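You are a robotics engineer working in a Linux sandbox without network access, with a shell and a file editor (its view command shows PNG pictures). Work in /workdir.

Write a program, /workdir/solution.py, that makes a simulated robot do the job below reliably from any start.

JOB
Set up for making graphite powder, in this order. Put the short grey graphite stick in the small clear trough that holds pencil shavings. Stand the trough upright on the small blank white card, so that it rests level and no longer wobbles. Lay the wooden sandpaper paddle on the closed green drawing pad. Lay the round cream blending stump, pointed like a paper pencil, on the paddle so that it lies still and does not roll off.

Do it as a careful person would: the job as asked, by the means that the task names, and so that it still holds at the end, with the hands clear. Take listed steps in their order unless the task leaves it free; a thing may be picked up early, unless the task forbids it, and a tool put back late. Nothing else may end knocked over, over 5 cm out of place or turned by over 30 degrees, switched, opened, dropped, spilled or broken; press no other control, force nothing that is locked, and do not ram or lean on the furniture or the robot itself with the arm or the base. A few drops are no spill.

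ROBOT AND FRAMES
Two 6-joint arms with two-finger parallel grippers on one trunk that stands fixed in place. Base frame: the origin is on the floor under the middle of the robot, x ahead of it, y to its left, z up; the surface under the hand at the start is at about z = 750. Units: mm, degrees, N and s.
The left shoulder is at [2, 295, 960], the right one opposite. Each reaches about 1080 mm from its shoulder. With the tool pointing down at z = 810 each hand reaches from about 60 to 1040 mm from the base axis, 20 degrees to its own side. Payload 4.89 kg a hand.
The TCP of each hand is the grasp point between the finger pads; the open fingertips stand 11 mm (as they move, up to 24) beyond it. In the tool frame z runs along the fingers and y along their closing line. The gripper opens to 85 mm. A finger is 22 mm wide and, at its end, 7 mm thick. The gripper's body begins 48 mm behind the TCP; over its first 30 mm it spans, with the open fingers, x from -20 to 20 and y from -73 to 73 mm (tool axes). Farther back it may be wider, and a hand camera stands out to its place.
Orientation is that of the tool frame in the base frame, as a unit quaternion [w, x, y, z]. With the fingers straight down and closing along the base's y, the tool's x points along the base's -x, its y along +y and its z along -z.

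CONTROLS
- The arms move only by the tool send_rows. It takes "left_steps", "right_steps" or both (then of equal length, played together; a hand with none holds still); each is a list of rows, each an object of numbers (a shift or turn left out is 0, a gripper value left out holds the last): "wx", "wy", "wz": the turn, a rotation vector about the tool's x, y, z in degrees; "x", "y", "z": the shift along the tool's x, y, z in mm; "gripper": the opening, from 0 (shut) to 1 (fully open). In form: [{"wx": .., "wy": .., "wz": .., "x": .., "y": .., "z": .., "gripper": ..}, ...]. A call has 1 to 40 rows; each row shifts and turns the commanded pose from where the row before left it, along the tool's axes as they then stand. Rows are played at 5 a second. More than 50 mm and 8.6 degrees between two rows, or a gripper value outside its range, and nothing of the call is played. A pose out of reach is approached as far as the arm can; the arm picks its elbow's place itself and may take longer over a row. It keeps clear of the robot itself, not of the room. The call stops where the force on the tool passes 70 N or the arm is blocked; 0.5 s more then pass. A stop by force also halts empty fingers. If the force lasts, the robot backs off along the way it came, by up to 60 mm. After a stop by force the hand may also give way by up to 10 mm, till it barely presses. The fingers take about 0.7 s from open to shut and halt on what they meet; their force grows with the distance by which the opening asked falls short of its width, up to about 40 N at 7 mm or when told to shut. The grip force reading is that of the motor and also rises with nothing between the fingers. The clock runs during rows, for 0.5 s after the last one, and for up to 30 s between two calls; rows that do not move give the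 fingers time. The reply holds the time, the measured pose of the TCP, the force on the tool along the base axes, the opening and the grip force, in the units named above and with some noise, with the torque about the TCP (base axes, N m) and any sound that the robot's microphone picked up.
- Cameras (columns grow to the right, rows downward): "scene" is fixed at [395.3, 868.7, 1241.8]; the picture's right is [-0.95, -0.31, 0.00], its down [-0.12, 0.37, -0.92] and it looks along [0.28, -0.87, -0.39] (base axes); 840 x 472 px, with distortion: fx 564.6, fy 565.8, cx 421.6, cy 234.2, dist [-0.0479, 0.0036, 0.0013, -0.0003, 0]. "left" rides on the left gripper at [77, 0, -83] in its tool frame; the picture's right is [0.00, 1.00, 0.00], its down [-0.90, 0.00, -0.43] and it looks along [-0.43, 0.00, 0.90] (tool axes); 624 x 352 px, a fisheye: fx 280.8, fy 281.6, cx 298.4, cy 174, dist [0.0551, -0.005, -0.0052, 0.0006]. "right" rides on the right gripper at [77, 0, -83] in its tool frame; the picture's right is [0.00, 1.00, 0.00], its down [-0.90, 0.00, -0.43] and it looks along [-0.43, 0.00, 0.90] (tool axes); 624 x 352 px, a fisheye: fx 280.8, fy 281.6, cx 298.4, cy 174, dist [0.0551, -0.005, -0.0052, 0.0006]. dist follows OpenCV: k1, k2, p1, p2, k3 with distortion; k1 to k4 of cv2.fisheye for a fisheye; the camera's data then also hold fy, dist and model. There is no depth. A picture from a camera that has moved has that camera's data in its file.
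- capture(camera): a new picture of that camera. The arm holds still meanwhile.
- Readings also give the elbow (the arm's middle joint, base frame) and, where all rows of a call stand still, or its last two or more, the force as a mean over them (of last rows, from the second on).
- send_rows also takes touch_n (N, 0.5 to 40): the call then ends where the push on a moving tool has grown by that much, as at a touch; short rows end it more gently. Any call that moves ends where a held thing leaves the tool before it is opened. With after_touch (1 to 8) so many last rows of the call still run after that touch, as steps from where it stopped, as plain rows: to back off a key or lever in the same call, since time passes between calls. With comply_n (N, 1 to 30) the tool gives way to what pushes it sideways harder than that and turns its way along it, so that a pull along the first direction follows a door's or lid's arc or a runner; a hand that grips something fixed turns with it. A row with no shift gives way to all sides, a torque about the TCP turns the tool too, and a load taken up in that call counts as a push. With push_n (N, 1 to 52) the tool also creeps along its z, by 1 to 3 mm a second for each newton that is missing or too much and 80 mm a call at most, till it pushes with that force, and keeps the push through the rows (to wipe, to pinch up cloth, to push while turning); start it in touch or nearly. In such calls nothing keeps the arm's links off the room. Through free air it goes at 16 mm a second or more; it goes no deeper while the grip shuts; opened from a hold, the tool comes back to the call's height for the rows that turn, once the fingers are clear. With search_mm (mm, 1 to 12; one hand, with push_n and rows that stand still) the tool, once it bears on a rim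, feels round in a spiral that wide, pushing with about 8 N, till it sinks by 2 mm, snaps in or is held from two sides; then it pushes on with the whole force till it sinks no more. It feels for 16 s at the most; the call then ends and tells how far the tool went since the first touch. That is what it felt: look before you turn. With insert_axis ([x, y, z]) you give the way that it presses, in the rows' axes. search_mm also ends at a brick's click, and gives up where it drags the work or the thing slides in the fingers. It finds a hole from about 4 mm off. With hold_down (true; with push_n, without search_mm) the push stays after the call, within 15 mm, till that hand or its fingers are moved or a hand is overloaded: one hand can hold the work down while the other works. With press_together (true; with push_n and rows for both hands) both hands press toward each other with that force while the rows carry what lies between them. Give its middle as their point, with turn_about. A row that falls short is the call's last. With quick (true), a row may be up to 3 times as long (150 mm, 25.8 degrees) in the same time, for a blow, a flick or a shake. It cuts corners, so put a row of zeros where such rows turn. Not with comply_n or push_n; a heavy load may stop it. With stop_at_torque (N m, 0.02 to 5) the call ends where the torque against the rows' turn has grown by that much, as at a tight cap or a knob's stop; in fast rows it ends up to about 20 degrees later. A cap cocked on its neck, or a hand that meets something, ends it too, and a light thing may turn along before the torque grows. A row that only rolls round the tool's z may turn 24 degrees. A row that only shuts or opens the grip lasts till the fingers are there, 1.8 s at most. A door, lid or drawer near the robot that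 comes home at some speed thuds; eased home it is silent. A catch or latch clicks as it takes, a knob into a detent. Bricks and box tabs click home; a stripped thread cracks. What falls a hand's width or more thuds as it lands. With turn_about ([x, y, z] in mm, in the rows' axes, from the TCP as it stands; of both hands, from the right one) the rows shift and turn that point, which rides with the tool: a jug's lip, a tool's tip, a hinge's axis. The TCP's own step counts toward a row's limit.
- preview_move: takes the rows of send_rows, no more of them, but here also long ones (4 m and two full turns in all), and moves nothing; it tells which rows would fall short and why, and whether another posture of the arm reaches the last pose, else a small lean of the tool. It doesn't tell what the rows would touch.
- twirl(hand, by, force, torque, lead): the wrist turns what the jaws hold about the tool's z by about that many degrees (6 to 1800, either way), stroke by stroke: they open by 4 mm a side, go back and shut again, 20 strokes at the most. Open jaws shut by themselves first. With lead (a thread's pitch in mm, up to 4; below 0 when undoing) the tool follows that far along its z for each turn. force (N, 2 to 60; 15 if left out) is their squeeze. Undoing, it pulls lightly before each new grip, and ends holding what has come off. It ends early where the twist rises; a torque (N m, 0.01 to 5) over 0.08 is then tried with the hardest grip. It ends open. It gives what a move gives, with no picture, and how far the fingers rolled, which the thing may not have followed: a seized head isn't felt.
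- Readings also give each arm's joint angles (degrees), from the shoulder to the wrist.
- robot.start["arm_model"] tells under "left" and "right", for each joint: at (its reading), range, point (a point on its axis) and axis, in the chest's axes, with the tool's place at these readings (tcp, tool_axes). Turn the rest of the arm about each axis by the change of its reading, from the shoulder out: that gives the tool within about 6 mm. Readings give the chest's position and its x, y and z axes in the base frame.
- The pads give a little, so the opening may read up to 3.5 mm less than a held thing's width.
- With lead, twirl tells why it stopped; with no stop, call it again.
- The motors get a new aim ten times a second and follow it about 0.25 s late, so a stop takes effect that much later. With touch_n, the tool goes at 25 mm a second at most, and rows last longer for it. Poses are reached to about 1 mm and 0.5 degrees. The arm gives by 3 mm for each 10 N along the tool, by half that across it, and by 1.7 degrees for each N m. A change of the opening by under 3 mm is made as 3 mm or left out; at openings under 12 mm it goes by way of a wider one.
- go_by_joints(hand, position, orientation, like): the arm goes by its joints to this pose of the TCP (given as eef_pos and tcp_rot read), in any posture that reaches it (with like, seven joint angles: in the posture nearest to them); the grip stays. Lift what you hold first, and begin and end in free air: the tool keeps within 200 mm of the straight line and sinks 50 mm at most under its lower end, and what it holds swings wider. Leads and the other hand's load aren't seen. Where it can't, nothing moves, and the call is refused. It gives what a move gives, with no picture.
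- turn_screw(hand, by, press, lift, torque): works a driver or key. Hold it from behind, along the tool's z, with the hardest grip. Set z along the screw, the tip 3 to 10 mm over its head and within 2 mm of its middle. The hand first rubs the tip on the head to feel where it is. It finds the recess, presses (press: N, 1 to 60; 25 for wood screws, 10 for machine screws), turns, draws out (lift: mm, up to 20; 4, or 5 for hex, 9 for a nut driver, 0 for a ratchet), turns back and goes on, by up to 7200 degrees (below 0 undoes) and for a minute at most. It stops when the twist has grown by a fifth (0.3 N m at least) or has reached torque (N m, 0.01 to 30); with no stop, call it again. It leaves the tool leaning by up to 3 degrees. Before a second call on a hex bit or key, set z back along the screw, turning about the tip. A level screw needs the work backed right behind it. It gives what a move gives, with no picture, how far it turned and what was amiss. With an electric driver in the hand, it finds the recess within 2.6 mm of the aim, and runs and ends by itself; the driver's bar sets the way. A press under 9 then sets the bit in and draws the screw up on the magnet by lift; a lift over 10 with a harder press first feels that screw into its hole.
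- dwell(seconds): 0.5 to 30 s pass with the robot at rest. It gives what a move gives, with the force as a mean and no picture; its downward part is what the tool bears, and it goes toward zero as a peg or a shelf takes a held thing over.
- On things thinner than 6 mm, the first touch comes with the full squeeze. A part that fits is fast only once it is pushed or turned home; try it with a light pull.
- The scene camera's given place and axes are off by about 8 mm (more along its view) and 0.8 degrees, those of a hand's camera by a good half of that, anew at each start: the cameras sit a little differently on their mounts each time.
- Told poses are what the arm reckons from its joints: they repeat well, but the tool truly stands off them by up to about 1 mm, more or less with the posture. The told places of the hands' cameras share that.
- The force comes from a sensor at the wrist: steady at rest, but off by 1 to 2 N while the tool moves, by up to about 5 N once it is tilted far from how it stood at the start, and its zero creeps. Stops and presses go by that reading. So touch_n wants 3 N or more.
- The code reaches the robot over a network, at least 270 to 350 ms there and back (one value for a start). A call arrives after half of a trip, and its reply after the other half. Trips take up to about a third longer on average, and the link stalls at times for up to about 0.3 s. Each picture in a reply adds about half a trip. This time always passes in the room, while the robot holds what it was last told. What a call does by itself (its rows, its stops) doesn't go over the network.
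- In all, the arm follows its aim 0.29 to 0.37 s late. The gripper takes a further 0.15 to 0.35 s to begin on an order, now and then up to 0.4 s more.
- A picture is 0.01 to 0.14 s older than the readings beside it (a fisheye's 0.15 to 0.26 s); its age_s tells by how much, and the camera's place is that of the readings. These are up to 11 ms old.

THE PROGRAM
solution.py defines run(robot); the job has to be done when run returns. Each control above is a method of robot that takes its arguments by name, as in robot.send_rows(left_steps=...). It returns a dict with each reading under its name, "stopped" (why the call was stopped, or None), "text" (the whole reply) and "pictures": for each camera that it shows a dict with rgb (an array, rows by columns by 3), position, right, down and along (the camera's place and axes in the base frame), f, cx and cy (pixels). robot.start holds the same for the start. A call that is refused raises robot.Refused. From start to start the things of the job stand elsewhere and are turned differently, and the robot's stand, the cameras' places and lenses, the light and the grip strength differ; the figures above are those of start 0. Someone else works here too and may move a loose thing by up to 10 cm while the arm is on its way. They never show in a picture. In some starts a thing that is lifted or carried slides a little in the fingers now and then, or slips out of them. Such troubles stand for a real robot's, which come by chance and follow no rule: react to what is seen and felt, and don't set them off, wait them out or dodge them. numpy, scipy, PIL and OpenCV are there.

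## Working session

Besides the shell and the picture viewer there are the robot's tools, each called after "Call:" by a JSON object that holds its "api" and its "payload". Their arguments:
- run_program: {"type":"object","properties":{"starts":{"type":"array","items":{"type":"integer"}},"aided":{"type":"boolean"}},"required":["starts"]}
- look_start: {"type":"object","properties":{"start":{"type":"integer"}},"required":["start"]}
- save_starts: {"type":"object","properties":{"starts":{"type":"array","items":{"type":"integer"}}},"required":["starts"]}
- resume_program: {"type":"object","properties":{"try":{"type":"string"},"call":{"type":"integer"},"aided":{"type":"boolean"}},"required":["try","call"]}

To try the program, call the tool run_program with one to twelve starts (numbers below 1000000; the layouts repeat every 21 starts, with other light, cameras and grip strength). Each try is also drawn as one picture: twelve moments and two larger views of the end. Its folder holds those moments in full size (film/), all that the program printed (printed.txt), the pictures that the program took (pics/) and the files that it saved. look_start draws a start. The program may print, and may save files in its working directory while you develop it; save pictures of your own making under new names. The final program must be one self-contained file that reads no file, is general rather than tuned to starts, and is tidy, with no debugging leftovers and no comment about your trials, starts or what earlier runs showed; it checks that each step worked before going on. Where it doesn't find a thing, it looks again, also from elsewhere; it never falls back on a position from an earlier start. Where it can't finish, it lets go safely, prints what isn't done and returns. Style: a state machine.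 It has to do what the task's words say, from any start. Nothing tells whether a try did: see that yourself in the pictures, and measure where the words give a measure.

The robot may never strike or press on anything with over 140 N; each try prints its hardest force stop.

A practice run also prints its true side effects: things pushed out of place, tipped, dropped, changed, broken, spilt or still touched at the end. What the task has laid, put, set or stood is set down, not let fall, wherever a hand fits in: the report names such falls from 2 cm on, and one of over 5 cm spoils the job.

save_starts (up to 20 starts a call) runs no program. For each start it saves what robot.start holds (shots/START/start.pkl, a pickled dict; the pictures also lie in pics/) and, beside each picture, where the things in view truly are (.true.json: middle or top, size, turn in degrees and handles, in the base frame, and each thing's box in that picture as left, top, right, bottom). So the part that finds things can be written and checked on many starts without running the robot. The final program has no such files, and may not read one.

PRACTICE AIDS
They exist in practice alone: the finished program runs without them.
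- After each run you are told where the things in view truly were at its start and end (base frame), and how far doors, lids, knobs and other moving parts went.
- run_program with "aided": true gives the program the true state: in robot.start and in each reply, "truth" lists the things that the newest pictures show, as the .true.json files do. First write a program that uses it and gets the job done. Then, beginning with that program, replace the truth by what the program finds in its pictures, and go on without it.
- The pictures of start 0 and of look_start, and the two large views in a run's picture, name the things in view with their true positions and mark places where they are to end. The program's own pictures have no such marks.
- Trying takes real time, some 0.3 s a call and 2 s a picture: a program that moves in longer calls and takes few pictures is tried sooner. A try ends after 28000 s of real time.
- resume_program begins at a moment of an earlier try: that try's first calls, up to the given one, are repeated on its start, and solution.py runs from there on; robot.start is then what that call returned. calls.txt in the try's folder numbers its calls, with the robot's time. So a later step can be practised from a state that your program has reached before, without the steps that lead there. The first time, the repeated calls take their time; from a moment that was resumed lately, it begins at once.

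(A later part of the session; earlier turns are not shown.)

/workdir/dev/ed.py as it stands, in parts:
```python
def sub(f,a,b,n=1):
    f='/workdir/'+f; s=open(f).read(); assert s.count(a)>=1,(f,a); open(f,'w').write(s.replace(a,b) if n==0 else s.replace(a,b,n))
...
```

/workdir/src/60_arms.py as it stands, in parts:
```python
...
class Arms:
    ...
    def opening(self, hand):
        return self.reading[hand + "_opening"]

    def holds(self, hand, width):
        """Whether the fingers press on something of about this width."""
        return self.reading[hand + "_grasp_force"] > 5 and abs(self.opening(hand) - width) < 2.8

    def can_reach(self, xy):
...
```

```bash
cd /workdir && cat src/80_job.py; cat dev/debug.py dev/ed.py
```

```text
# ---------------------------------------------------------------- the job

# Poses of the right hand; the left one takes their mirror images, in an order that keeps the two apart.
TOUR = np.array([(430, -170, 1020, 0, -8, 0), (540, -480, 1020, 75, 0, 0), (780, -520, 1020, 90, 0, 0),
                 (800, -330, 1020, 0, 10, 0), (800, -160, 1020, -85, 0, 0), (680, -120, 1020, 0, 0, 0),
                 (560, -140, 1020, -85, 0, 0)], float)
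PARKED = np.array([360, -600, 1000, -20, 0, 0], float)
MIRROR = {"right": np.ones(6), "left": np.array([1, -1, 1, -1, 1, -1])}
# Where a loaded hand stops, (ahead of, beside) the place for its load, so that its camera sees past the load.
LOOKOUTS = ((20, 105), (20, -105), (30, 55), (30, -55), (110, 0), (30, 0), (0, 0))
AWKWARD = 15.0      # a grip that costs more is only used after a closer look
MAX_VISITS = 14


def apart(thing, spot, other):
    """How far the ends of a thing lie apart between two spots."""
    turn = np.radians(wrap(spot[2] - other[2], thing.period))
    return np.linalg.norm(spot[:2] - other[:2]) + abs(turn) * thing.length / 2


class Job:
    """A state machine: each state is a method that returns the next one."""

    def __init__(self, robot):
        self.robot, self.arms = robot, Arms(robot)
        self.scene = self.thing = self.target = self.transfer = self.sought = self.looking_hand = None
        self.put_on = None      # the target of the present transfer; None for a place on the bare desk
        self.blocked_at = None  # where the fingers last met something on their way down
        self.inspected = False

    def run(self):
        state, visits = self.survey, Counter()
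        try:
            while state is not None:
                visits[state.__name__, self.thing] += 1
                if visits[state.__name__, self.thing] > MAX_VISITS:
                    raise Stuck(f"too many attempts to {state.__name__.replace('_', ' ')}")
                state = state()
        except (Stuck, self.robot.Refused) as trouble:
            self.give_up(trouble)

    # ------------------------------------------------------------ states

    def survey(self):
        """Looks over the whole desk, tunes the cameras and finds the things."""
        views = [self.arms.view_of(hand, self.robot.start["pictures"][hand]) for hand in HANDS] + self.tour(0)
        if not calibrate(views, self.arms.mounts):
            views += self.tour(1)
            calibrate(views, self.arms.mounts)
        self.scene = Scene(views)
        self.scene.find_anywhere(THINGS, views, self.arms.can_reach)
        return self.choose_step

    def choose_step(self):
        for thing, target in STEPS:
            if not self.scene.lies_on(thing, target):
                self.thing, self.target, self.inspected = thing, target, False
                return self.plan
        return self.review

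    def plan(self):
        """Chooses hand, grip and place; if no hand can do it in one go, a place in between."""
        scene, thing = self.scene, self.thing
        for needed in (thing, self.target):
            if needed not in scene.spots:
                self.sought = needed
                return self.search_desk
        relief = scene.relief(thing)
        grips = possible_grips(thing, scene.spots[thing], scene.floors[thing], self.arms, relief)
        direct = plan_transfer(thing, grips, places_on(thing, self.target, scene), scene, self.arms, relief)
        self.transfer, self.put_on = direct, self.target
        if direct is not None and direct.grip.cost < AWKWARD:
            return self.approach
        if not self.inspected:
            return self.inspect
        relay = plan_transfer(thing, grips, free_places(thing, scene, relief), scene, self.arms, relief)
        if relay is not None and (direct is None or relay.grip.cost < direct.grip.cost - 8):
            self.transfer, self.put_on = relay, None
        return self.draw_out if self.transfer is None else self.approach

    def inspect(self):
        """Looks closely round the thing, to learn how much room there really is."""
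        self.inspected = True
        views = list(self.looks_at(self.scene.spots[self.thing]))
        if views and not self.scene.find_near(self.thing, views):
            self.sought = self.thing
            return self.search_near
        return self.plan

    def draw_out(self):
        """Slides a thing that is hemmed in or too far off to where it can be taken."""
        arms, stroke = self.arms, plan_stroke(self.thing, self.scene, self.arms)
        if stroke is None:
            raise Stuck(f"no hand can take the {self.thing.name} where it lies")
        hand, start = stroke.hand, stroke.start
        self.make_room_for(hand)
        arms.grip(hand, STROKE_OPENING)
        if self.travel(hand, raised(start, HOVER - 20)):
            if arms.shift_to(hand, start[2] + 6, 5.0, touch_n=5):
                arms.shift_to(hand, start[2] - 3 * stroke.on_top, 1.0, touch_n=3)
            if arms.pose[hand][2] < start[2] + 3:
                arms.shift_to(hand, arms.pose[hand][2] - 1.2 * stroke.on_top)
                arms.move({hand: arms.pose[hand] + np.r_[stroke.shift, 0, 0, 0, 0]}, 4.0, touch_n=12)
                arms.shift_to(hand, start[2] + 4)
                self.scene.note(self.thing, self.scene.spots[self.thing] + np.r_[arms.pose[hand][:2] - start[:2], 0])
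            arms.shift_to(hand, start[2] + HOVER - 20, 8.0)
        self.sought = self.thing
        return self.search_near

    def approach(self):
        """Hovers over the thing and checks that it still lies there."""
        grip, planned = self.transfer.grip, self.scene.spots[self.thing]
        self.make_room_for(grip.hand)
        self.arms.grip(grip.hand, grip.opening)
        if not self.travel(grip.hand, self.hover_over(self.transfer.pick)):
            return self.plan
        if not self.scene.find_near(self.thing, [self.look(grip.hand)]):
            self.sought = self.thing
            return self.search_near
        return self.grasp if apart(self.thing, self.scene.spots[self.thing], planned) < 7 else self.choose_step

    def grasp(self):
        arms, grip, spot = self.arms, self.transfer.grip, self.scene.spots[self.thing]
        hover = arms.pose[grip.hand].copy()
        pick = grip.poses(arms.reach[grip.hand], spot, self.scene.floors[self.thing], grip.roll)[0]
        pick[3] = hover[3] + wrap(pick[3] - hover[3])
        arms.move({grip.hand: np.r_[pick[:2], hover[2], pick[3:]]})
        if arms.shift_to(grip.hand, pick[2] + 6, 5.0, touch_n=5):
            arms.shift_to(grip.hand, pick[2], 2.0, touch_n=4)
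        short = arms.pose[grip.hand][2] - pick[2]
        met_before = self.blocked_at is not None and apart(self.thing, spot, self.blocked_at) < 7
        if short < 3 or (met_before and short < 25):
            arms.grip(grip.hand, grip.width - SQUEEZE)
            if arms.holds(grip.hand, grip.width):
                return self.lift
            arms.grip(grip.hand, grip.opening)
        self.blocked_at = spot if short >= 3 else None
        arms.shift_to(grip.hand, hover[2], 10.0)
        return self.plan

    def lift(self):
        grip = self.transfer.grip
        self.transfer.pick = self.arms.pose[grip.hand].copy()
        grip.height = self.transfer.pick[2] - self.scene.floors[self.thing]
        self.arms.shift_to(grip.hand, self.transfer.pick[2] + CARRY, 6.0)
        if not self.loaded():
            return self.recover
        return self.carry if self.put_on is None else self.aim

    def aim(self):
        """Takes the load up to its target and checks where that lies now."""
        arms, scene, grip = self.arms, self.scene, self.transfer.grip
        planned, views = scene.spots[self.put_on], []
        for pose in self.lookouts():
            self.travel(grip.hand, pose, loaded=True)
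            if not self.loaded():
                return self.recover
            views.append(arms.look(grip.hand).without(self.thing.corners(*grip.spot(arms.pose[grip.hand]))))
            if scene.find_near(self.put_on, views):
                break
        else:
            return self.put_back
        transfer = plan_transfer(self.thing, [grip], places_on(self.thing, self.put_on, scene), scene, arms,
                                 scene.relief(self.thing), arms.pose[grip.hand])
        if transfer is None:
            return self.put_back
        self.transfer = replace(transfer, pick=self.transfer.pick)
        return self.carry if apart(self.put_on, scene.spots[self.put_on], planned) < 10 else self.aim

    def carry(self):
        arrived = self.travel(self.transfer.grip.hand, raised(self.transfer.put, self.transfer.rise), loaded=True)
        if not self.loaded():
            return self.recover
        return self.set_down if arrived else self.put_back

    def put_back(self):
        """Returns the load to where it was taken, so that the empty hand can look at the target."""
        self.transfer = replace(self.transfer, put=self.transfer.pick, rise=CARRY)
        self.sought, self.put_on = self.target, None
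        return self.carry

    def set_down(self):
        """Lowers the load until it bears on something, and lets go there."""
        arms, grip, put = self.arms, self.transfer.grip, self.transfer.put
        touched = not (arms.shift_to(grip.hand, put[2] + 7, 4.0, touch_n=4)
                       and arms.shift_to(grip.hand, put[2] - 5, 1.0, touch_n=3))
        if touched and 2.5 < arms.pose[grip.hand][2] - put[2] < 16 and self.loaded():
            arms.shift_to(grip.hand, put[2] - 1, 1.0, touch_n=8)
        if not self.loaded():
            return self.recover
        if not touched or arms.pose[grip.hand][2] - put[2] > 12:
            arms.shift_to(grip.hand, put[2] + self.transfer.rise, 8.0)
            return self.put_back
        arms.grip(grip.hand, grip.width + RELEASE)
        self.scene.note(self.thing, grip.spot(arms.pose[grip.hand])[0])
        arms.wait(0.5)
        arms.shift_to(grip.hand, arms.pose[grip.hand][2] + 15, 5.0)
        arms.move({grip.hand: self.hover_over(put)}, 20.0)
        return self.verify

    def verify(self):
        """Checks from above that the thing lies where it was put."""
        hand = self.transfer.grip.hand
        if self.put_on is None:
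            return self.plan if self.sought is None else self.search_near
        if self.scene.relief(None).gap(self.arms.pose[hand][None], hand_points(FULL_OPENING), 8)[0] > 5:
            self.arms.grip(hand, FULL_OPENING)
        self.arms.wait(1.0)
        views = [self.look(hand)]
        for thing in (self.target, self.thing):
            if not self.scene.find_near(thing, views):
                self.sought = thing
                return self.search_near
        return self.choose_step

    def recover(self):
        """The load has left the fingers: it is looked for round the place where that happened."""
        grip = self.transfer.grip
        self.scene.note(self.thing, grip.spot(self.arms.pose[grip.hand])[0])
        self.let_go(grip.hand)
        self.arms.wait(2.0)
        self.sought = self.thing
        return self.search_near

    def search_near(self):
        views = []
        for view in self.looks_at(self.scene.spots[self.sought]):
            views.append(view)
            if self.scene.find_near(self.sought, views, 190.0):
                self.sought = None
                return self.choose_step
        self.scene.forget(self.sought)
        return self.search_desk

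    def search_desk(self):
        for variant in (1, 2):
            if not self.scene.find_anywhere([self.sought], self.tour(variant), self.arms.can_reach):
                self.sought = None
                return self.choose_step
        raise Stuck(f"the {self.sought.name} is not to be found")

    def review(self):
        """Looks at both piles once more: all has to lie as asked, and lie still."""
        for pile in ((CARD, TROUGH, STICK), (PAD, PADDLE, STUMP)):
            views, missing = [], pile
            for view in self.looks_at(self.scene.spots[pile[1]]):
                views.append(view)
                missing = [thing for thing in pile if not self.scene.find_near(thing, views)]
                if not missing:
                    break
            if missing:
                self.sought = missing[0]
                return self.search_near
        return self.watch if all(self.scene.lies_on(*step) for step in STEPS) else self.choose_step

    def watch(self):
        """Makes sure that the stump does not creep."""
        hand, before = self.looking_hand, self.scene.spots[STUMP]
        self.arms.wait(4.0)
        if self.scene.find_near(STUMP, [self.look(hand)]) and abs(to_thing(before, self.scene.spots[STUMP][:2])[1]) < 2:
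            return self.finish
        return self.review

    def finish(self):
        for hand in HANDS:
            self.park(hand)
        print("Done: stick in the trough, trough on the card, paddle on the pad, stump on the paddle.")
        return None

    def give_up(self, trouble):
        print(f"Stopped: {trouble}.")
        for thing, target in STEPS:
            if self.scene is None or not self.scene.lies_on(thing, target):
                print(f"Not done: the {thing.name} is not seen {'in' if target is TROUGH else 'on'} the {target.name}.")
        with suppress(self.robot.Refused):
            if self.transfer and self.loaded():
                self.travel(self.transfer.grip.hand, raised(self.transfer.pick, CARRY), loaded=True)
            for hand in HANDS:
                self.let_go(hand)

    # ------------------------------------------------------------ moves that several states use

    def tour(self, variant):
        """Takes both cameras over the whole desk; each variant looks from other poses."""
        if self.scene is not None:
            for hand in HANDS:
                self.park(hand)
                self.arms.grip(hand, FULL_OPENING)
        poses = TOUR + np.array([(0, 0, 0, 0, 0, 0), (-35, -25, -15, 25, 0, 0), (-15, -50, -25, -25, 0, 0)])[variant]
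        views = []
        for right, left in zip(poses, np.roll(poses, -2, axis=0)):
            self.arms.move({"right": right, "left": left * MIRROR["left"]}, 45.0)
            views += [self.arms.look(hand) for hand in HANDS]
        return views

    def look(self, hand):
        """A picture with an empty hand; it also clears space in the clutter."""
        view = self.arms.look(hand)
        self.scene.clutter.carve([view])
        self.looking_hand = hand
        return view

    def looks_at(self, spot):
        """Yields pictures of a place from one side after another."""
        hand = min(HANDS, key=lambda hand: np.linalg.norm(spot[:2] - self.arms.reach[hand].base[:2]))
        reach, relief, points = self.arms.reach[hand], self.scene.relief(None), hand_points(FULL_OPENING)
        outward = np.degrees(np.arctan2(*(spot[:2] - reach.base[:2])[::-1]))
        self.make_room_for(hand)
        for turn in (0, 80, -80, 150):
            for back in (0, 50, 100, 150, 200):
                xy = spot[:2] + 10 * heading(outward + turn) - back * heading(outward)
                pose = reach.unwound(np.r_[xy, DESK + 110, outward + turn, back / 10 * (turn == 0), 0])
                pose[2] += max(20 - relief.gap(pose[None], points, 16)[0], 0)
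                if reach.spare(pose) > 0 and self.travel(hand, pose):
                    self.arms.grip(hand, FULL_OPENING)
                    yield self.look(hand)
                    break

    def hover_over(self, pose):
        reach = self.arms.reach[self.transfer.grip.hand]
        poses = [raised(pose, by) for by in (HOVER, HOVER - 10, HOVER - 20)]
        return next((pose for pose in poses if reach.spare(pose) > 0), poses[-1])

    def lookouts(self):
        """Yields the lookouts that are free and over the desk, first those on the hand's side of the target."""
        grip, put = self.transfer.grip, self.transfer.put
        relief, frame = self.scene.relief(self.thing), put[[0, 1, 3]]
        points = np.concatenate([hand_points(grip.width), grip.load_points(self.thing, put)])
        side = np.copysign(1, to_thing(frame, self.arms.pose[grip.hand][:2])[1])
        for xy in to_desk(frame, np.multiply(LOOKOUTS, (1, side))):
            pose = np.r_[xy, put[2] + CARRY, put[3:]]
            pose[2] += max(LOAD_GAP - relief.gap(pose[None], points, 8)[0], 0)
            if (pose[2] < put[2] + self.transfer.rise + 15 and self.arms.reach[grip.hand].spare(pose) > 0
                    and (self.scene.on_desk(xy - (25, 0)) or np.allclose(xy, put[:2]))):
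                yield pose

    def loaded(self):
        return self.arms.holds(self.transfer.grip.hand, self.transfer.grip.width)

    def travel(self, hand, goal, loaded=False):
        """Goes to a pose on a way that clears the relief. Returns whether the hand got there."""
        start, points = self.arms.pose[hand], hand_points(self.arms.opening(hand))
        if loaded:
            points = np.concatenate([points, self.transfer.grip.load_points(self.thing, start)])
        relief = self.scene.relief(self.thing if loaded else None)
        way = route(self.arms.reach[hand], self.scene, relief, start, goal, points, loaded)
        return way is not None and self.arms.move({hand: way[0]}, 25.0 if loaded else 40.0)

    def park(self, hand):
        goal = PARKED * MIRROR[hand]
        if np.abs(self.arms.pose[hand] - goal).max() > 5 and not self.travel(hand, goal):
            raise Stuck(f"the {hand} hand can't get out of the way")

    def make_room_for(self, hand):
        self.park("left" if hand == "right" else "right")

    def let_go(self, hand):
        """Sets down whatever the hand still holds, opens it and lifts it clear."""
        arms = self.arms
        if arms.reading[hand + "_grasp_force"] > 5:
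            arms.shift_to(hand, DESK + fingertip_reach(arms.opening(hand)), 2.0, touch_n=3)
        arms.grip(hand, arms.opening(hand) + SQUEEZE + RELEASE)
        arms.shift_to(hand, max(arms.pose[hand][2], DESK + 90), 8.0)


def run(robot):
    Job(robot).run()


# ---- development logging
import pickle as _pk, time as _time, traceback as _tb
_LOG, _OUT, _JOB, _TRUTH = [], [], [None], {}
_NAMES = {'graphite stick': STICK, 'shavings tray': TROUGH, 'small mount board': CARD, 'sandpaper lead pointer': PADDLE, 'drawing pad': PAD, 'blending stump': STUMP}
def _say(*a): _OUT.append(' '.join(str(np.round(x, 1)) if isinstance(x, (np.ndarray, float)) else str(x) for x in a))
def _true(th):
    t = _TRUTH.get(th)
    if t is None: return None
    c = np.array(t['centre'][:2], float) + (10 * heading(t['yaw'] + 90) if th is TROUGH else 0)
    return np.r_[c, t['yaw'] + (90 if th in (STICK, TROUGH, PAD) else 0)]
def _patch(cls, name):
    def deco(f):
        old = getattr(cls, name)
        def new(self, *a, **k): return f(old, self, *a, **k)
        new.__name__ = name
        setattr(cls, name, new)
    return deco
def _log(arms, hand, pic, truth):
    j = _JOB[0]
    for t in truth or []:
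        if t['name'] in _NAMES: _TRUTH[_NAMES[t['name']]] = t
    _LOG.append(dict(tag=getattr(j, 'now', 'start'), hand=hand, pic=pic, pose=arms.measured(hand), opening=arms.opening(hand), truth=truth,
                     thing=j.thing and j.thing.name, mount=arms.mounts[hand], grip=j.transfer and dict(vars(j.transfer.grip)),
                     spots=j.scene and {t.name: (s.copy(), j.scene.floors[t]) for t, s in j.scene.spots.items()}))
@_patch(Arms, 'look')
def _(old, self, hand):
    r = self.robot.capture(camera=hand); _log(self, hand, r['pictures'][hand], r.get('truth'))
    return self.view_of(hand, r['pictures'][hand])
@_patch(Arms, 'move')
def _(old, self, paths, *a, **k):
    ok = old(self, paths, *a, **k)
    for h, p in paths.items():
        p = np.reshape(p, (-1, 6))
        if not ok or len(p) > 1: _say('    move', h, 'ok' if ok else 'SHORT', p[-1], 'top', p[:, 2].max(), 'err', self.measured(h) - p[-1], (self.reading['stopped'] or '')[:110], '' if ok else self.reading[h + '_wrist_force'])
    return ok
@_patch(Arms, 'grip')
def _(old, self, hand, o):
    old(self, hand, o); _say('    grip', hand, float(o), '->', self.opening(hand), self.reading[hand + '_grasp_force'], 'err', (self.measured(hand) - self.pose[hand]), 'F', self.reading[hand + '_wrist_force'])
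@_patch(Scene, 'best_sighting')
def _(old, self, th, views, cands, known=None):
    s = old(self, th, views, cands, known); t = _true(th)
    _say('    see', th.name, len(views), 'NONE' if s is None else 's%.2f q%.2f v%.2f' % (s.score, s.quality, s.seen), '' if s is None else s.spot,
         '' if s is None or t is None else 'err %s' % np.round(np.r_[to_thing(t, s.spot[:2]), wrap(s.spot[2] - t[2], th.period)], 1))
    return s
for _n in 'survey choose_step plan inspect draw_out approach grasp lift carry aim put_back set_down verify recover search_near search_desk review watch finish'.split():
    if hasattr(Job, _n):
        @_patch(Job, _n)
        def _(old, self, n=_n):
            self.now = n; _say(n, self.thing and self.thing.name, 't', self.arms.reading['t'], 'pic', len(_LOG)); c = _time.process_time()
            r = old(self); self.path.append(n); self.cpu[n] += _time.process_time() - c
            if n == 'plan' and self.transfer: g = self.transfer.grip; _say('    plan', g.hand, 'u', g.u, 'open', g.opening, 'cost', float(g.cost), float(self.transfer.cost), self.transfer.pick, self.transfer.put, 'RELAY' * (self.put_on is None))
            return r
def run(robot):
    np.set_printoptions(suppress=True, linewidth=200)
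    j = _JOB[0] = Job(robot); j.path = []; j.cpu = Counter()
    for h in HANDS: _log(j.arms, h, robot.start['pictures'][h], robot.start.get('truth'))
    try: j.run()
    except Exception: _say(_tb.format_exc()); print(_tb.format_exc()[-600:])
    finally:
        _say({k: round(v, 1) for k, v in j.cpu.items()})
        open('out.txt', 'w').write('\n'.join(_OUT) + '\n'); _pk.dump(_LOG, open('log.pkl', 'wb'))
        c = Counter(j.path); print('states', len(j.path), {k: v for k, v in c.items() if v > {'choose_step': 5, 'survey': 1, 'review': 1, 'watch': 1, 'finish': 1}.get(k, 4 if k in 'plan approach grasp lift carry aim set_down verify'.split() else 0)}, 'pics', len(_LOG))
def sub(f,a,b,n=1):
    f='/workdir/'+f; s=open(f).read(); assert s.count(a)>=1,(f,a); open(f,'w').write(s.replace(a,b) if n==0 else s.replace(a,b,n))
def between(f,a,b,new):
    f='/workdir/'+f; s=open(f).read(); i=s.index(a); j=s.index(b,i) if b else len(s); open(f,'w').write(s[:i]+new+s[j:])
```

```bash
cd /workdir && python - <<'E'
import sys; sys.path.insert(0,'dev')
from ed import *
sub('src/60_arms.py','''        return self.reading[hand + "_grasp_force"] > 5 and abs(self.opening(hand) - width) < 2.8
''','''        return self.presses(hand) and abs(self.opening(hand) - width) < 2.8
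''')
sub('src/60_arms.py','''    def holds(self, hand, width):''','''    def presses(self, hand):
        return self.reading[hand + "_grasp_force"] > 2

    def holds(self, hand, width):''')
sub('src/80_job.py','''if arms.reading[hand + "_grasp_force"] > 5:''','''if arms.presses(hand):''')
E
./build.sh; grep -h "grip " runs/00[89]_start*/out.txt runs/011*/out.txt | awk '{print $3,$5,$6}' | sort -n | uniq | awk '{printf "%s | ", $0} END {print ""}'; cat dev/lib.py dev/t_white.py dev/t_find.py dev/t_both.py
```

```text
3.0 6.7 22.8 | 3.0 6.7 23.0 | 3.0 6.7 23.2 | 3.0 6.7 27.1 | 3.0 6.7 39.6 | 3.0 6.7 39.8 | 3.0 6.7 40.3 | 3.0 6.7 40.4 | 3.0 6.7 8.1 | 3.0 6.7 8.2 | 3.0 6.7 8.7 | 3.0 6.7 9.4 | 3.0 6.8 26.6 | 3.0 6.8 26.8 | 3.0 6.8 27.0 | 3.0 6.8 27.6 | 3.0 6.8 27.9 | 3.0 6.8 33.5 | 3.0 6.8 37.1 | 7.0 10.1 22.2 | 7.0 10.7 18.1 | 7.0 11.1 17.8 | 7.0 11.1 18.0 | 7.0 11.1 18.5 | 7.0 11.1 5.5 | 7.0 11.1 6.1 | 7.0 11.1 6.3 | 7.0 11.1 8.8 | 7.0 11.1 9.6 | 7.0 11.2 16.9 | 7.0 11.2 17.2 | 7.0 11.2 17.4 | 7.0 11.2 17.7 | 7.0 11.2 18.1 | 7.0 11.2 18.9 | 7.0 11.2 19.3 | 15.0 14.5 0.0 | 15.0 14.5 0.1 | 15.0 14.5 0.2 | 15.0 14.7 0.0 | 15.0 14.7 0.1 | 15.0 14.8 0.0 | 15.0 14.8 0.1 | 15.0 14.9 0.2 | 15.0 15.1 0.0 | 15.0 15.1 0.1 | 18.0 29.7 28.6 | 19.0 18.7 0.2 | 19.0 18.8 0.0 | 19.0 18.8 0.1 | 19.0 18.9 0.0 | 19.0 19.1 0.1 | 19.0 19.1 0.2 | 19.0 19.2 0.0 | 19.0 19.2 0.1 | 19.0 19.5 0.0 | 19.0 19.5 0.1 | 19.0 19.5 0.2 | 19.2 19.1 0.1 | 22.0 21.6 0.0 | 22.0 22.1 0.1 | 27.0 26.7 0.0 | 27.0 26.9 0.1 | 27.0 27.2 0.0 | 27.0 27.2 0.1 | 27.0 27.3 0.0 | 27.0 27.3 0.1 | 27.0 27.4 0.1 | 27.0 27.5 0.0 | 27.0 27.5 0.1 | 27.0 27.6 0.0 | 27.0 27.6 0.1 | 28.0 27.9 0.1 | 28.0 31.2 17.4 | 28.0 31.6 16.3 | 28.0 31.9 17.2 | 28.0 31.9 18.2 | 28.0 31.9 21.4 | 28.0 31.9 5.8 | 28.0 32.0 17.0 | 28.0 32.0 17.6 |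 28.0 32.0 19.2 | 31.0 30.4 0.0 | 31.0 30.8 0.0 | 31.0 30.8 0.1 | 31.0 30.9 0.0 | 31.0 30.9 0.1 | 31.0 30.9 0.2 | 31.0 31.0 0.2 | 31.0 31.2 0.0 | 31.0 31.2 0.1 | 31.0 31.3 0.0 | 31.0 31.3 0.1 | 31.0 31.6 0.0 | 31.0 31.6 0.1 | 40.0 39.9 0.0 | 40.0 39.9 0.1 | 40.0 40.0 0.1 | 40.0 40.3 0.1 | 40.0 40.4 0.0 | 40.0 40.9 0.1 | 42.0 41.7 0.1 | 42.0 42.3 0.1 | 52.0 51.5 0.0 | 52.0 51.8 0.1 | 52.0 52.0 0.0 | 52.0 52.0 0.1 | 52.0 52.1 0.1 | 52.0 52.4 0.1 | 52.0 52.5 0.0 | 54.0 58.0 16.9 | 54.0 58.0 17.0 | 54.0 58.0 17.3 | 54.0 58.0 17.5 | 54.0 58.0 18.0 | 54.0 58.0 18.6 | 54.0 58.0 21.3 | 66.0 65.9 0.0 | 66.0 65.9 0.1 | 66.0 66.0 0.0 | 66.0 66.0 0.1 | 66.0 66.1 0.2 | 78.0 77.9 0.0 | 78.0 78.0 0.0 | 78.0 78.1 0.2 | 78.0 78.3 0.1 | 78.0 78.4 0.2 | 78.0 78.5 0.0 | 85.0 84.8 0.0 | 85.0 84.8 0.1 | 85.0 84.8 0.2 | 85.0 85.1 0.0 | 85.0 85.1 0.1 | 85.0 85.2 0.0 | 85.0 85.2 0.1 | 85.0 85.2 0.2 | 85.0 85.3 0.0 | 85.0 85.3 0.1 | 85.0 85.3 0.2 | 97.2 85.2 0.0 | 97.2 85.2 0.1 | 97.2 85.2 0.2 | 97.3 85.3 0.0 | 97.3 85.3 0.2 | 
import glob,pickle,time,sys,json
src=''.join(open(f).read() for f in sorted(glob.glob('/workdir/src/*.py')))
exec(compile(src,'all','exec'))
NAMES=dict(stick='graphite stick',trough='shavings tray',card='small mount board',paddle='sandpaper lead pointer',pad='drawing pad',stump='blending stump')
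def load_log(f):
    log=pickle.load(open(f,'rb'))
    mounts={h:np.zeros(6) for h in HANDS}; views=[]
    for l in log:
        if l['hand']=='scene': continue
        if len(l['pose'])==2:
            p,R=l['pose']; y,pi,r=Rotation.from_matrix(R@TOOL_DOWN).as_euler('ZYX',degrees=True); pose=np.r_[p,y,-pi,r]
        else: pose=l['pose']
        v=View(l['hand'],l['pic'],pose,l['opening'],mounts[l['hand']]); v.tag=l['tag']; v.pose=pose; v.truth=l.get('truth'); views.append(v)
    T={}
    for l in log:
        for t in l.get('truth') or []: T.setdefault(t['name'],t)
    return views,mounts,T
KEY=dict(stick=STICK,trough=TROUGH,card=CARD,paddle=PADDLE,pad=PAD,stump=STUMP)
def true_spot(k,t):
    dy=dict(stick=90,trough=90,pad=90).get(k,0); c=np.array(t['centre'][:2],float)
    if k=='trough': c=c+10*heading(t['yaw']+90)
    return np.r_[c,t['yaw']+dy]
def spot_err(th,s,t): return np.r_[to_thing(t,s[:2]),wrap(s[2]-t[2],th.period)]
np.set_printoptions(suppress=True,linewidth=170,precision=2)
BYNAME={t.name:t for t in THINGS}; TRUE={KEY[k]:n for k,n in NAMES.items()}; KOF={v:k for k,v in KEY.items()}
def load_run(d):
    log=pickle.load(open(d+'/log.pkl','rb')); mounts={h:np.zeros(6) for h in HANDS}; views=[]; T={}
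    for l in log:
        if l['mount'].any(): mounts[l['hand']][:]=l['mount']
    for l in log:
        v=View(l['hand'],l['pic'],l['pose'],l['opening'],mounts[l['hand']]); v.tag=l['tag']; v.pose=l['pose']; v.log=l
        for t in l['truth'] or []: T[t['name']]=t
        v.T=dict(T); v.thing=BYNAME.get(l['thing']); v.grip=l['grip'] and Grip(**{('turn' if k=='flip' else k):x for k,x in l['grip'].items()}); views.append(v)
    return views,mounts
def tspot(v,th): return true_spot(KOF[th],v.T[TRUE[th]])
def tfloor(v,th): return v.T[TRUE[th]]['foot_top_z'][0]
def shown(v,things=()):
    im=v.rgb[...,::-1].copy(); c,_=cv2.findContours(v.usable,cv2.RETR_LIST,cv2.CHAIN_APPROX_NONE); im=im.astype(np.uint8); cv2.drawContours(im,c,-1,(0,0,255),1)
    for th,spot,floor in things:
        for m in th.marks:
            for p in v.project(at_height(to_desk(spot,m.points),floor+m.height)):
                if m.cue=='edge' and not m.absent: cv2.circle(im,tuple(int(x) for x in p.round()),1,(0,255,0),-1)
    return im
def sheet(ims,cols,f='view/a.png'):
    ims=list(ims)
    while len(ims)%cols: ims.append(ims[0]*0)
    cv2.imwrite(f,np.vstack([np.hstack(ims[i:i+cols]) for i in range(0,len(ims),cols)]))
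import sys; sys.path.insert(0,'dev')
from lib import *
from t_marks import marks,head
from t_false import crop
ims=[]; rows={STUMP:[],STICK:[],PADDLE:[]}
for s in (6,7,8):
    views,m=load_run(f'runs/011_start{s}')
    for i,v in enumerate(views):
        if v.tag=='verify' or (v.tag=='look' and views[i-1].tag=='look'):
            th=v.thing; rows[th].append(f'{s} {i:2d} {v.tag:7s} z{tfloor(v,th):.0f} '+marks(th,[v],tspot(v,th),tfloor(v,th)))
            if v.tag=='look': ims.append(crop([v],th,tspot(v,th),tfloor(v,th),f'{s} {i}',190))
        if v.tag=='tour' and (i+1==len(views) or views[i+1].tag!='tour'):
            for th in (STUMP,STICK): rows[th].append(f'{s} {i:2d} tour    z{tfloor(v,th):.0f} '+marks(th,views[i-13:i+1],tspot(v,th),tfloor(v,th)))
for th,r in rows.items(): head(th); print('\n'.join(r))
sheet(ims,8)
import sys,resource; sys.path.insert(0,'dev')
from lib import *
import lib
for d in sys.argv[1:]:
    views,m=load_run(d); views=views[:16]; t=time.process_time(); sc=Scene(views); out={}
    old=Scene.best_sighting
    def bs(self,th,vs,c,known=None):
        ss=[fit(th,vs,s,self.floor_under(th,s)) for s in c]; tr=tspot(views[15],th)
        good=[i for i,s in enumerate(ss) if apart(th,s.spot,tr)<10]
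        out[th]='%s #%s/%d %.2f vs %.2f'%(KOF[th],good[0] if good else '-',len(c),max([ss[i].score for i in good],default=0),max([s.score for s in ss if np.linalg.norm(s.spot[:2]-tr[:2])>25],default=0))
        return max((s for s in ss if s.score>.6),key=lambda s:s.score,default=None)
    Scene.best_sighting=bs
    sc.find_anywhere(THINGS,views,lambda xy: np.minimum(np.hypot(xy[...,0]-60,xy[...,1]-420),np.hypot(xy[...,0]-60,xy[...,1]+420))<1080); Scene.best_sighting=old
    print(d[-7:],'%.0fs %dMB'%(time.process_time()-t,resource.getrusage(0).ru_maxrss//1024),' | '.join(out.values()))
import sys; sys.path.insert(0,'dev')
from lib import *
from t_marks import marks,head
th=KEY[sys.argv[1]]; head(th); good=[];bad=[]
for d in sys.argv[2:]:
    views,m=load_run(d); views=views[:16]; sc=Scene(views); tr=tspot(views[15],th)
    ev=Evidence(views,Grid(*WORK_AREA,1.5))
    c=guesses(th,ev,DESK,lambda xy: sc.on_desk(xy)&(np.minimum(np.hypot(xy[...,0]-60,xy[...,1]-420),np.hypot(xy[...,0]-60,xy[...,1]+420))<1080),6)
    ss=sorted([fit(th,views,s,DESK) for s in c],key=lambda s:-s.score)
    good.append(d[-7:].ljust(18)+marks(th,views,tr,DESK))
    for s in [s for s in ss if np.linalg.norm(s.spot[:2]-tr[:2])>25][:1]: bad.append((d[-7:]+' %d,%d'%tuple(s.spot[:2])).ljust(18)+marks(th,views,s.spot,DESK))
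print('\n'.join(good+['']+bad))
```

Call:
{"api": "run_program", "payload": {"starts": [1,3,4,5,9,11], "aided": true}}

```text
start 1: the program ran to its end; ended at 333 s after 139 calls; force stops 0; side effects: none; picture: runs/012_start1/film.png
truly, at the start (base frame, mm): graphite stick middle [651.0, -456.0, 753.0], turned -109.0 degrees; shavings tray middle [531.0, -334.0, 769.0], turned 60.0 degrees; small mount board middle [592.0, -129.0, 751.0], turned 28.0 degrees; sandpaper lead pointer middle [970.0, -260.0, 754.0], turned -85.0 degrees; drawing pad middle [530.0, 376.0, 755.0], turned 148.0 degrees; blending stump middle [866.0, 532.0, 755.0], turned -161.0 degrees; shading study middle [830.0, -445.0, 751.0], turned -2.0 degrees; eraser button middle [804.0, -197.0, 769.0], slid to -0.0 (shut 0.0, open 2.0); battery eraser middle [783.0, -194.0, 759.0], turned -6.0 degrees; sharpener crank middle [625.0, -677.0, 830.0], turned to 90.0 degrees (shut 0.0, open 360.0); block eraser middle [750.0, -125.0, 756.0], turned 10.0 degrees; spray button middle [1050.0, -450.0, 887.0], slid to -0.0 (shut 0.0, open 6.0); kneaded eraser middle [865.0, -120.0, 756.0]; drawing pencil middle [1050.0, -320.0, 836.0], turned -90.0 degrees; drawing pencil middle [1050.0, -292.0, 845.0], turned -90.0 degrees; fixative spray middle [1050.0, -450.0, 813.0], turned -90.0 degrees
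truly, at the end (base frame, mm): graphite stick middle [587.0, -131.0, 760.0], turned -18.0 degrees; shavings tray middle [597.0, -128.0, 771.0], turned 103.0 degrees; small mount board middle [592.0, -129.0, 751.0], turned 28.0 degrees; sandpaper lead pointer middle [533.0, 380.0, 764.0], turned -93.0 degrees; drawing pad middle [530.0, 376.0, 755.0], turned 148.0 degrees; blending stump middle [529.0, 350.0, 774.0], turned -93.0 degrees; sharpener crank middle [625.0, -677.0, 830.0], turned to 90.0 degrees (shut 0.0, open 360.0); sponge middle [650.0, 850.0, 766.0]
truly, parts that move: eraser button slides from 0 (shut) to 2 (open) mm: -0 at the start, -0 to -0 on the way, -0 at the end; sharpener crank turns from 0 (shut) to 360 (open) degrees: 90 at the start, 90 to 90 on the way, 90 at the end; spray button slides from 0 (shut) to 6 (open) mm: -0 at the start, -0 to -0 on the way, -0 at the end; lamp arm turns from 0 (shut) to -70 (open) degrees: -0 at the start, -0 to -0 on the way, -0 at the end; lamp switch turns from -9 (shut) to 9 (open) degrees: 9 at the start, 9 to 9 on the way, 9 at the end; lamp head turns from 0 (shut) to 45 (open) degrees: -0 at the start, -0 to -0 on the way, -0 at the end; eraser nib turns from 0 (shut) to 360 (open) degrees: -0 at the start, -0 to -0 on the way, -0 at the end
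Done: stick in the trough, trough on the card, paddle on the pad, stump on the paddle.
states 47 {'choose_step': 6, 'plan': 6, 'inspect': 1, 'draw_out': 1, 'search_near': 1} pics 36

start 3: the program ran to its end; ended at 351 s after 142 calls; force stops 0; side effects: none; picture: runs/012_start3/film.png
truly, at the start (base frame, mm): graphite stick middle [697.0, -519.0, 753.0], turned -74.0 degrees; shavings tray middle [520.0, -409.0, 769.0], turned -114.0 degrees; small mount board middle [545.0, -30.0, 751.0], turned -158.0 degrees; sandpaper lead pointer middle [788.0, -302.0, 754.0], turned 25.0 degrees; drawing pad middle [556.0, 185.0, 755.0], turned -17.0 degrees; blending stump middle [900.0, 365.0, 755.0], turned -86.0 degrees; sharpener crank middle [675.0, -676.0, 830.0], turned to 90.0 degrees (shut 0.0, open 360.0)
truly, at the end (base frame, mm): graphite stick middle [551.0, -30.0, 760.0], turned -24.0 degrees; shavings tray middle [539.0, -31.0, 771.0], turned -83.0 degrees; small mount board middle [545.0, -30.0, 751.0], turned -158.0 degrees; sandpaper lead pointer middle [554.0, 181.0, 764.0], turned 43.0 degrees; drawing pad middle [556.0, 185.0, 755.0], turned -17.0 degrees; blending stump middle [578.0, 204.0, 774.0], turned -137.0 degrees; sharpener crank middle [675.0, -676.0, 830.0], turned to 90.0 degrees (shut 0.0, open 360.0)
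truly, parts that move: sharpener crank turns from 0 (shut) to 360 (open) degrees: 90 at the start, 90 to 90 on the way, 90 at the end; left desk drawer slides from 0 (shut) to 330 (open) mm: 0 at the start, 0 to 0 on the way, 0 at the end; right desk drawer slides from 0 (shut) to 330 (open) mm: 0 at the start, 0 to 0 on the way, 0 at the end; lamp switch turns from -9 (shut) to 9 (open) degrees: 9 at the start, 9 to 9 on the way, 9 at the end; lamp head turns from 0 (shut) to 45 (open) degrees: -0 at the start, -0 to -0 on the way, -0 at the end; eraser button slides from 0 (shut) to 2 (open) mm: -0 at the start, -0 to -0 on the way, -0 at the end; eraser nib turns from 0 (shut) to 360 (open) degrees: -0 at the start, -0 to -0 on the way, -0 at the end; spray button slides from 0 (shut) to 6 (open) mm: -0 at the start, -0 to -0 on the way, -0 at the end
Done: stick in the trough, trough on the card, paddle on the pad, stump on the paddle.
states 50 {'plan': 6, 'inspect': 1, 'approach': 5, 'grasp': 5, 'lift': 5, 'carry': 5, 'set_down': 5, 'verify': 5} pics 36

start 4: the program ran to its end; ended at 357 s after 146 calls; force stops 0; side effects: none; picture: runs/012_start4/film.png
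truly, at the start (base frame, mm): graphite stick middle [351.0, -207.0, 753.0], turned -111.0 degrees; shavings tray middle [276.0, -37.0, 769.0], turned 86.0 degrees; small mount board middle [440.0, -69.0, 751.0], turned 49.0 degrees; sandpaper lead pointer middle [800.0, -149.0, 754.0], turned 79.0 degrees; drawing pad middle [409.0, 136.0, 755.0], turned -80.0 degrees; blending stump middle [906.0, 256.0, 755.0], turned 97.0 degrees; drawing pencil middle [657.0, 170.0, 754.0], turned 71.0 degrees; sketch sheet middle [675.0, 208.0, 750.0], its own corners [[526.0, 312.0, 750.0], [527.0, 102.0, 750.0], [824.0, 103.0, 750.0], [823.0, 313.0, 750.0]], 100% lying open; shading study middle [680.0, -395.0, 751.0], turned -2.0 degrees; drawing pencil middle [648.0, 54.0, 753.0], turned -1.0 degrees; drawing pencil middle [653.0, 46.0, 753.0], turned -1.0 degrees; spray button middle [900.0, -400.0, 887.0], slid to -0.0 (shut 0.0, open 6.0); drawing pencil middle [655.0, 38.0, 753.0], turned -1.0 degrees; yellow artificial flower bunch middle [744.0, 70.0, 782.0], turned -90.0 degrees; blue artificial flower bunch middle [747.0, 58.0, 784.0], turned -90.0 degrees; red artificial flower bunch middle [761.0, 76.0, 783.0], turned -90.0 degrees
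truly, at the end (base frame, mm): graphite stick middle [437.0, -72.0, 760.0], turned -116.0 degrees; shavings tray middle [444.0, -65.0, 771.0], turned 125.0 degrees; small mount board middle [440.0, -69.0, 751.0], turned 49.0 degrees; sandpaper lead pointer middle [402.0, 136.0, 764.0], turned -140.0 degrees; drawing pad middle [409.0, 136.0, 755.0], turned -80.0 degrees; blending stump middle [374.0, 113.0, 774.0], turned 39.0 degrees; sharpener crank middle [475.0, -627.0, 830.0], turned to 90.0 degrees (shut 0.0, open 360.0); blending brush middle [680.0, 500.0, 754.0], turned 0.0 degrees
truly, parts that move: spray button slides from 0 (shut) to 6 (open) mm: -0 at the start, -0 to -0 on the way, -0 at the end; lamp switch turns from -9 (shut) to 9 (open) degrees: 9 at the start, 9 to 9 on the way, 9 at the end; lamp head turns from 0 (shut) to 45 (open) degrees: -0 at the start, -0 to -0 on the way, -0 at the end; eraser button slides from 0 (shut) to 2 (open) mm: -0 at the start, -0 to -0 on the way, -0 at the end; sharpener crank turns from 0 (shut) to 360 (open) degrees: 90 at the start, 90 to 90 on the way, 90 at the end; eraser nib turns from 0 (shut) to 360 (open) degrees: -0 at the start, -0 to -0 on the way, -0 at the end; right desk drawer slides from 0 (shut) to 330 (open) mm: 0 at the start, 0 to 0 on the way, 0 at the end; left desk drawer slides from 0 (shut) to 330 (open) mm: 0 at the start, 0 to 0 on the way, 0 at the end
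Done: stick in the trough, trough on the card, paddle on the pad, stump on the paddle.
states 56 {'choose_step': 7, 'plan': 6, 'approach': 6, 'grasp': 6, 'lift': 6, 'aim': 5, 'recover': 2, 'search_near': 2} pics 35

start 5: the program ran to its end; ended at 279 s after 114 calls; force stops 0; side effects: none; picture: runs/012_start5/film.png
truly, at the start (base frame, mm): graphite stick middle [608.0, -322.0, 753.0], turned 136.0 degrees; shavings tray middle [419.0, -196.0, 769.0], turned -15.0 degrees; small mount board middle [490.0, -40.0, 751.0], turned 28.0 degrees; sandpaper lead pointer middle [679.0, -413.0, 754.0], turned -80.0 degrees; drawing pad middle [543.0, 235.0, 755.0], turned -66.0 degrees; blending stump middle [723.0, 508.0, 755.0], turned -19.0 degrees; sharpener crank middle [625.0, -677.0, 830.0], turned to 90.0 degrees (shut 0.0, open 360.0); shading study middle [830.0, -445.0, 751.0], turned -2.0 degrees; battery eraser middle [783.0, -194.0, 759.0], turned -6.0 degrees; right desk drawer middle [600.0, -220.0, 654.0], slid to 0.0 (shut 0.0, open 330.0); block eraser middle [750.0, -125.0, 756.0], turned 10.0 degrees; drawing pencil middle [807.0, 120.0, 754.0], turned 71.0 degrees
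truly, at the end (base frame, mm): graphite stick middle [494.0, -37.0, 760.0], turned 71.0 degrees; shavings tray middle [486.0, -43.0, 771.0], turned -47.0 degrees; small mount board middle [490.0, -40.0, 751.0], turned 28.0 degrees; sandpaper lead pointer middle [539.0, 233.0, 764.0], turned -126.0 degrees; drawing pad middle [543.0, 235.0, 755.0], turned -66.0 degrees; blending stump middle [523.0, 207.0, 774.0], turned 55.0 degrees; sharpener crank middle [625.0, -677.0, 830.0], turned to 90.0 degrees (shut 0.0, open 360.0); left desk drawer middle [600.0, 520.0, 654.0], slid to 0.0 (shut 0.0, open 330.0)
truly, parts that move: sharpener crank turns from 0 (shut) to 360 (open) degrees: 90 at the start, 90 to 90 on the way, 90 at the end; right desk drawer slides from 0 (shut) to 330 (open) mm: 0 at the start, 0 to 0 on the way, 0 at the end; lamp arm turns from 0 (shut) to -70 (open) degrees: -0 at the start, -0 to -0 on the way, -0 at the end; lamp switch turns from -9 (shut) to 9 (open) degrees: 9 at the start, 9 to 9 on the way, 9 at the end; left desk drawer slides from 0 (shut) to 330 (open) mm: 0 at the start, 0 to 0 on the way, 0 at the end; lamp head turns from 0 (shut) to 45 (open) degrees: -0 at the start, -0 to -0 on the way, -0 at the end; eraser button slides from 0 (shut) to 2 (open) mm: -0 at the start, -0 to -0 on the way, -0 at the end; eraser nib turns from 0 (shut) to 360 (open) degrees: -0 at the start, -0 to -0 on the way, -0 at the end
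Done: stick in the trough, trough on the card, paddle on the pad, stump on the paddle.
states 41 {} pics 31

start 9: the program ran to its end; ended at 279 s after 114 calls; force stops 0; side effects: none; picture: runs/012_start9/film.png
truly, at the start (base frame, mm): graphite stick middle [524.0, -320.0, 753.0], turned 13.0 degrees; shavings tray middle [643.0, -430.0, 769.0], turned -132.0 degrees; small mount board middle [507.0, -95.0, 751.0], turned 126.0 degrees; sandpaper lead pointer middle [671.0, -228.0, 754.0], turned -8.0 degrees; drawing pad middle [554.0, 168.0, 755.0], turned 31.0 degrees; blending stump middle [1004.0, 385.0, 755.0], turned 174.0 degrees; sharpener crank middle [675.0, -627.0, 830.0], turned to 90.0 degrees (shut 0.0, open 360.0); shading study middle [880.0, -395.0, 751.0], turned -2.0 degrees; block eraser middle [800.0, -75.0, 756.0], turned 10.0 degrees; drawing pencil middle [848.0, 54.0, 753.0], turned -1.0 degrees; drawing pencil middle [853.0, 46.0, 753.0], turned -1.0 degrees; drawing pencil middle [855.0, 38.0, 753.0], turned -1.0 degrees; drawing pencil middle [857.0, 170.0, 754.0], turned 71.0 degrees; battery eraser middle [834.0, -144.0, 759.0], turned -6.0 degrees
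truly, at the end (base frame, mm): graphite stick middle [510.0, -99.0, 760.0], turned -11.0 degrees; shavings tray middle [502.0, -92.0, 771.0], turned -129.0 degrees; small mount board middle [507.0, -95.0, 751.0], turned 126.0 degrees; sandpaper lead pointer middle [558.0, 162.0, 764.0], turned -29.0 degrees; drawing pad middle [554.0, 168.0, 755.0], turned 31.0 degrees; blending stump middle [580.0, 148.0, 774.0], turned 150.0 degrees; sharpener crank middle [675.0, -627.0, 830.0], turned to 90.0 degrees (shut 0.0, open 360.0)
truly, parts that move: sharpener crank turns from 0 (shut) to 360 (open) degrees: 90 at the start, 90 to 90 on the way, 90 at the end; lamp switch turns from -9 (shut) to 9 (open) degrees: 9 at the start, 9 to 9 on the way, 9 at the end; lamp arm turns from 0 (shut) to -70 (open) degrees: -0 at the start, -0 to -0 on the way, -0 at the end; left desk drawer slides from 0 (shut) to 330 (open) mm: 0 at the start, 0 to 0 on the way, 0 at the end; right desk drawer slides from 0 (shut) to 330 (open) mm: 0 at the start, 0 to 0 on the way, 0 at the end; eraser button slides from 0 (shut) to 2 (open) mm: -0 at the start, -0 to -0 on the way, -0 at the end; eraser nib turns from 0 (shut) to 360 (open) degrees: -0 at the start, -0 to -0 on the way, -0 at the end; spray button slides from 0 (shut) to 6 (open) mm: -0 at the start, -0 to -0 on the way, -0 at the end
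Done: stick in the trough, trough on the card, paddle on the pad, stump on the paddle.
states 41 {} pics 31

start 11: the program ran to its end; ended at 294 s after 115 calls; force stops 0; side effects: none; picture: runs/012_start11/film.png
truly, at the start (base frame, mm): graphite stick middle [435.0, -359.0, 753.0], turned 2.0 degrees; shavings tray middle [673.0, -361.0, 769.0], turned 159.0 degrees; small mount board middle [447.0, -26.0, 751.0], turned 3.0 degrees; sandpaper lead pointer middle [830.0, -263.0, 754.0], turned 4.0 degrees; drawing pad middle [565.0, 364.0, 755.0], turned 97.0 degrees; blending stump middle [872.0, 344.0, 755.0], turned 29.0 degrees; sharpener crank middle [625.0, -676.0, 830.0], turned to 90.0 degrees (shut 0.0, open 360.0); shading study middle [830.0, -445.0, 751.0], turned -2.0 degrees; drawing pencil middle [807.0, 120.0, 754.0], turned 71.0 degrees; drawing pencil middle [798.0, 4.0, 753.0], turned -1.0 degrees; sketch sheet middle [825.0, 158.0, 750.0], its own corners [[676.0, 263.0, 750.0], [677.0, 53.0, 750.0], [974.0, 53.0, 750.0], [973.0, 263.0, 750.0]], 100% lying open; drawing pencil middle [803.0, -4.0, 753.0], turned -1.0 degrees; drawing pencil middle [805.0, -11.0, 753.0], turned -1.0 degrees; battery eraser middle [784.0, -194.0, 759.0], turned -6.0 degrees; eraser button middle [804.0, -196.0, 769.0], slid to -0.0 (shut 0.0, open 2.0); block eraser middle [750.0, -125.0, 756.0], turned 10.0 degrees
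truly, at the end (base frame, mm): graphite stick middle [439.0, -29.0, 760.0], turned -12.0 degrees; shavings tray middle [450.0, -24.0, 771.0], turned 109.0 degrees; small mount board middle [447.0, -26.0, 751.0], turned 3.0 degrees; sandpaper lead pointer middle [574.0, 367.0, 764.0], turned 37.0 degrees; drawing pad middle [565.0, 364.0, 755.0], turned 96.0 degrees; blending stump middle [599.0, 384.0, 774.0], turned 37.0 degrees; sharpener crank middle [625.0, -676.0, 830.0], turned to 90.0 degrees (shut 0.0, open 360.0); left desk drawer middle [600.0, 520.0, 654.0], slid to 0.0 (shut 0.0, open 330.0)
truly, parts that move: sharpener crank turns from 0 (shut) to 360 (open) degrees: 90 at the start, 90 to 90 on the way, 90 at the end; eraser button slides from 0 (shut) to 2 (open) mm: -0 at the start, -0 to -0 on the way, -0 at the end; lamp switch turns from -9 (shut) to 9 (open) degrees: 9 at the start, 9 to 9 on the way, 9 at the end; right desk drawer slides from 0 (shut) to 330 (open) mm: 0 at the start, 0 to 0 on the way, 0 at the end; left desk drawer slides from 0 (shut) to 330 (open) mm: 0 at the start, 0 to 0 on the way, 0 at the end; lamp head turns from 0 (shut) to 45 (open) degrees: -0 at the start, -0 to -0 on the way, -0 at the end; eraser nib turns from 0 (shut) to 360 (open) degrees: -0 at the start, -0 to -0 on the way, -0 at the end; spray button slides from 0 (shut) to 6 (open) mm: -0 at the start, -0 to -0 on the way, -0 at the end
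Done: stick in the trough, trough on the card, paddle on the pad, stump on the paddle.
states 41 {} pics 31
```

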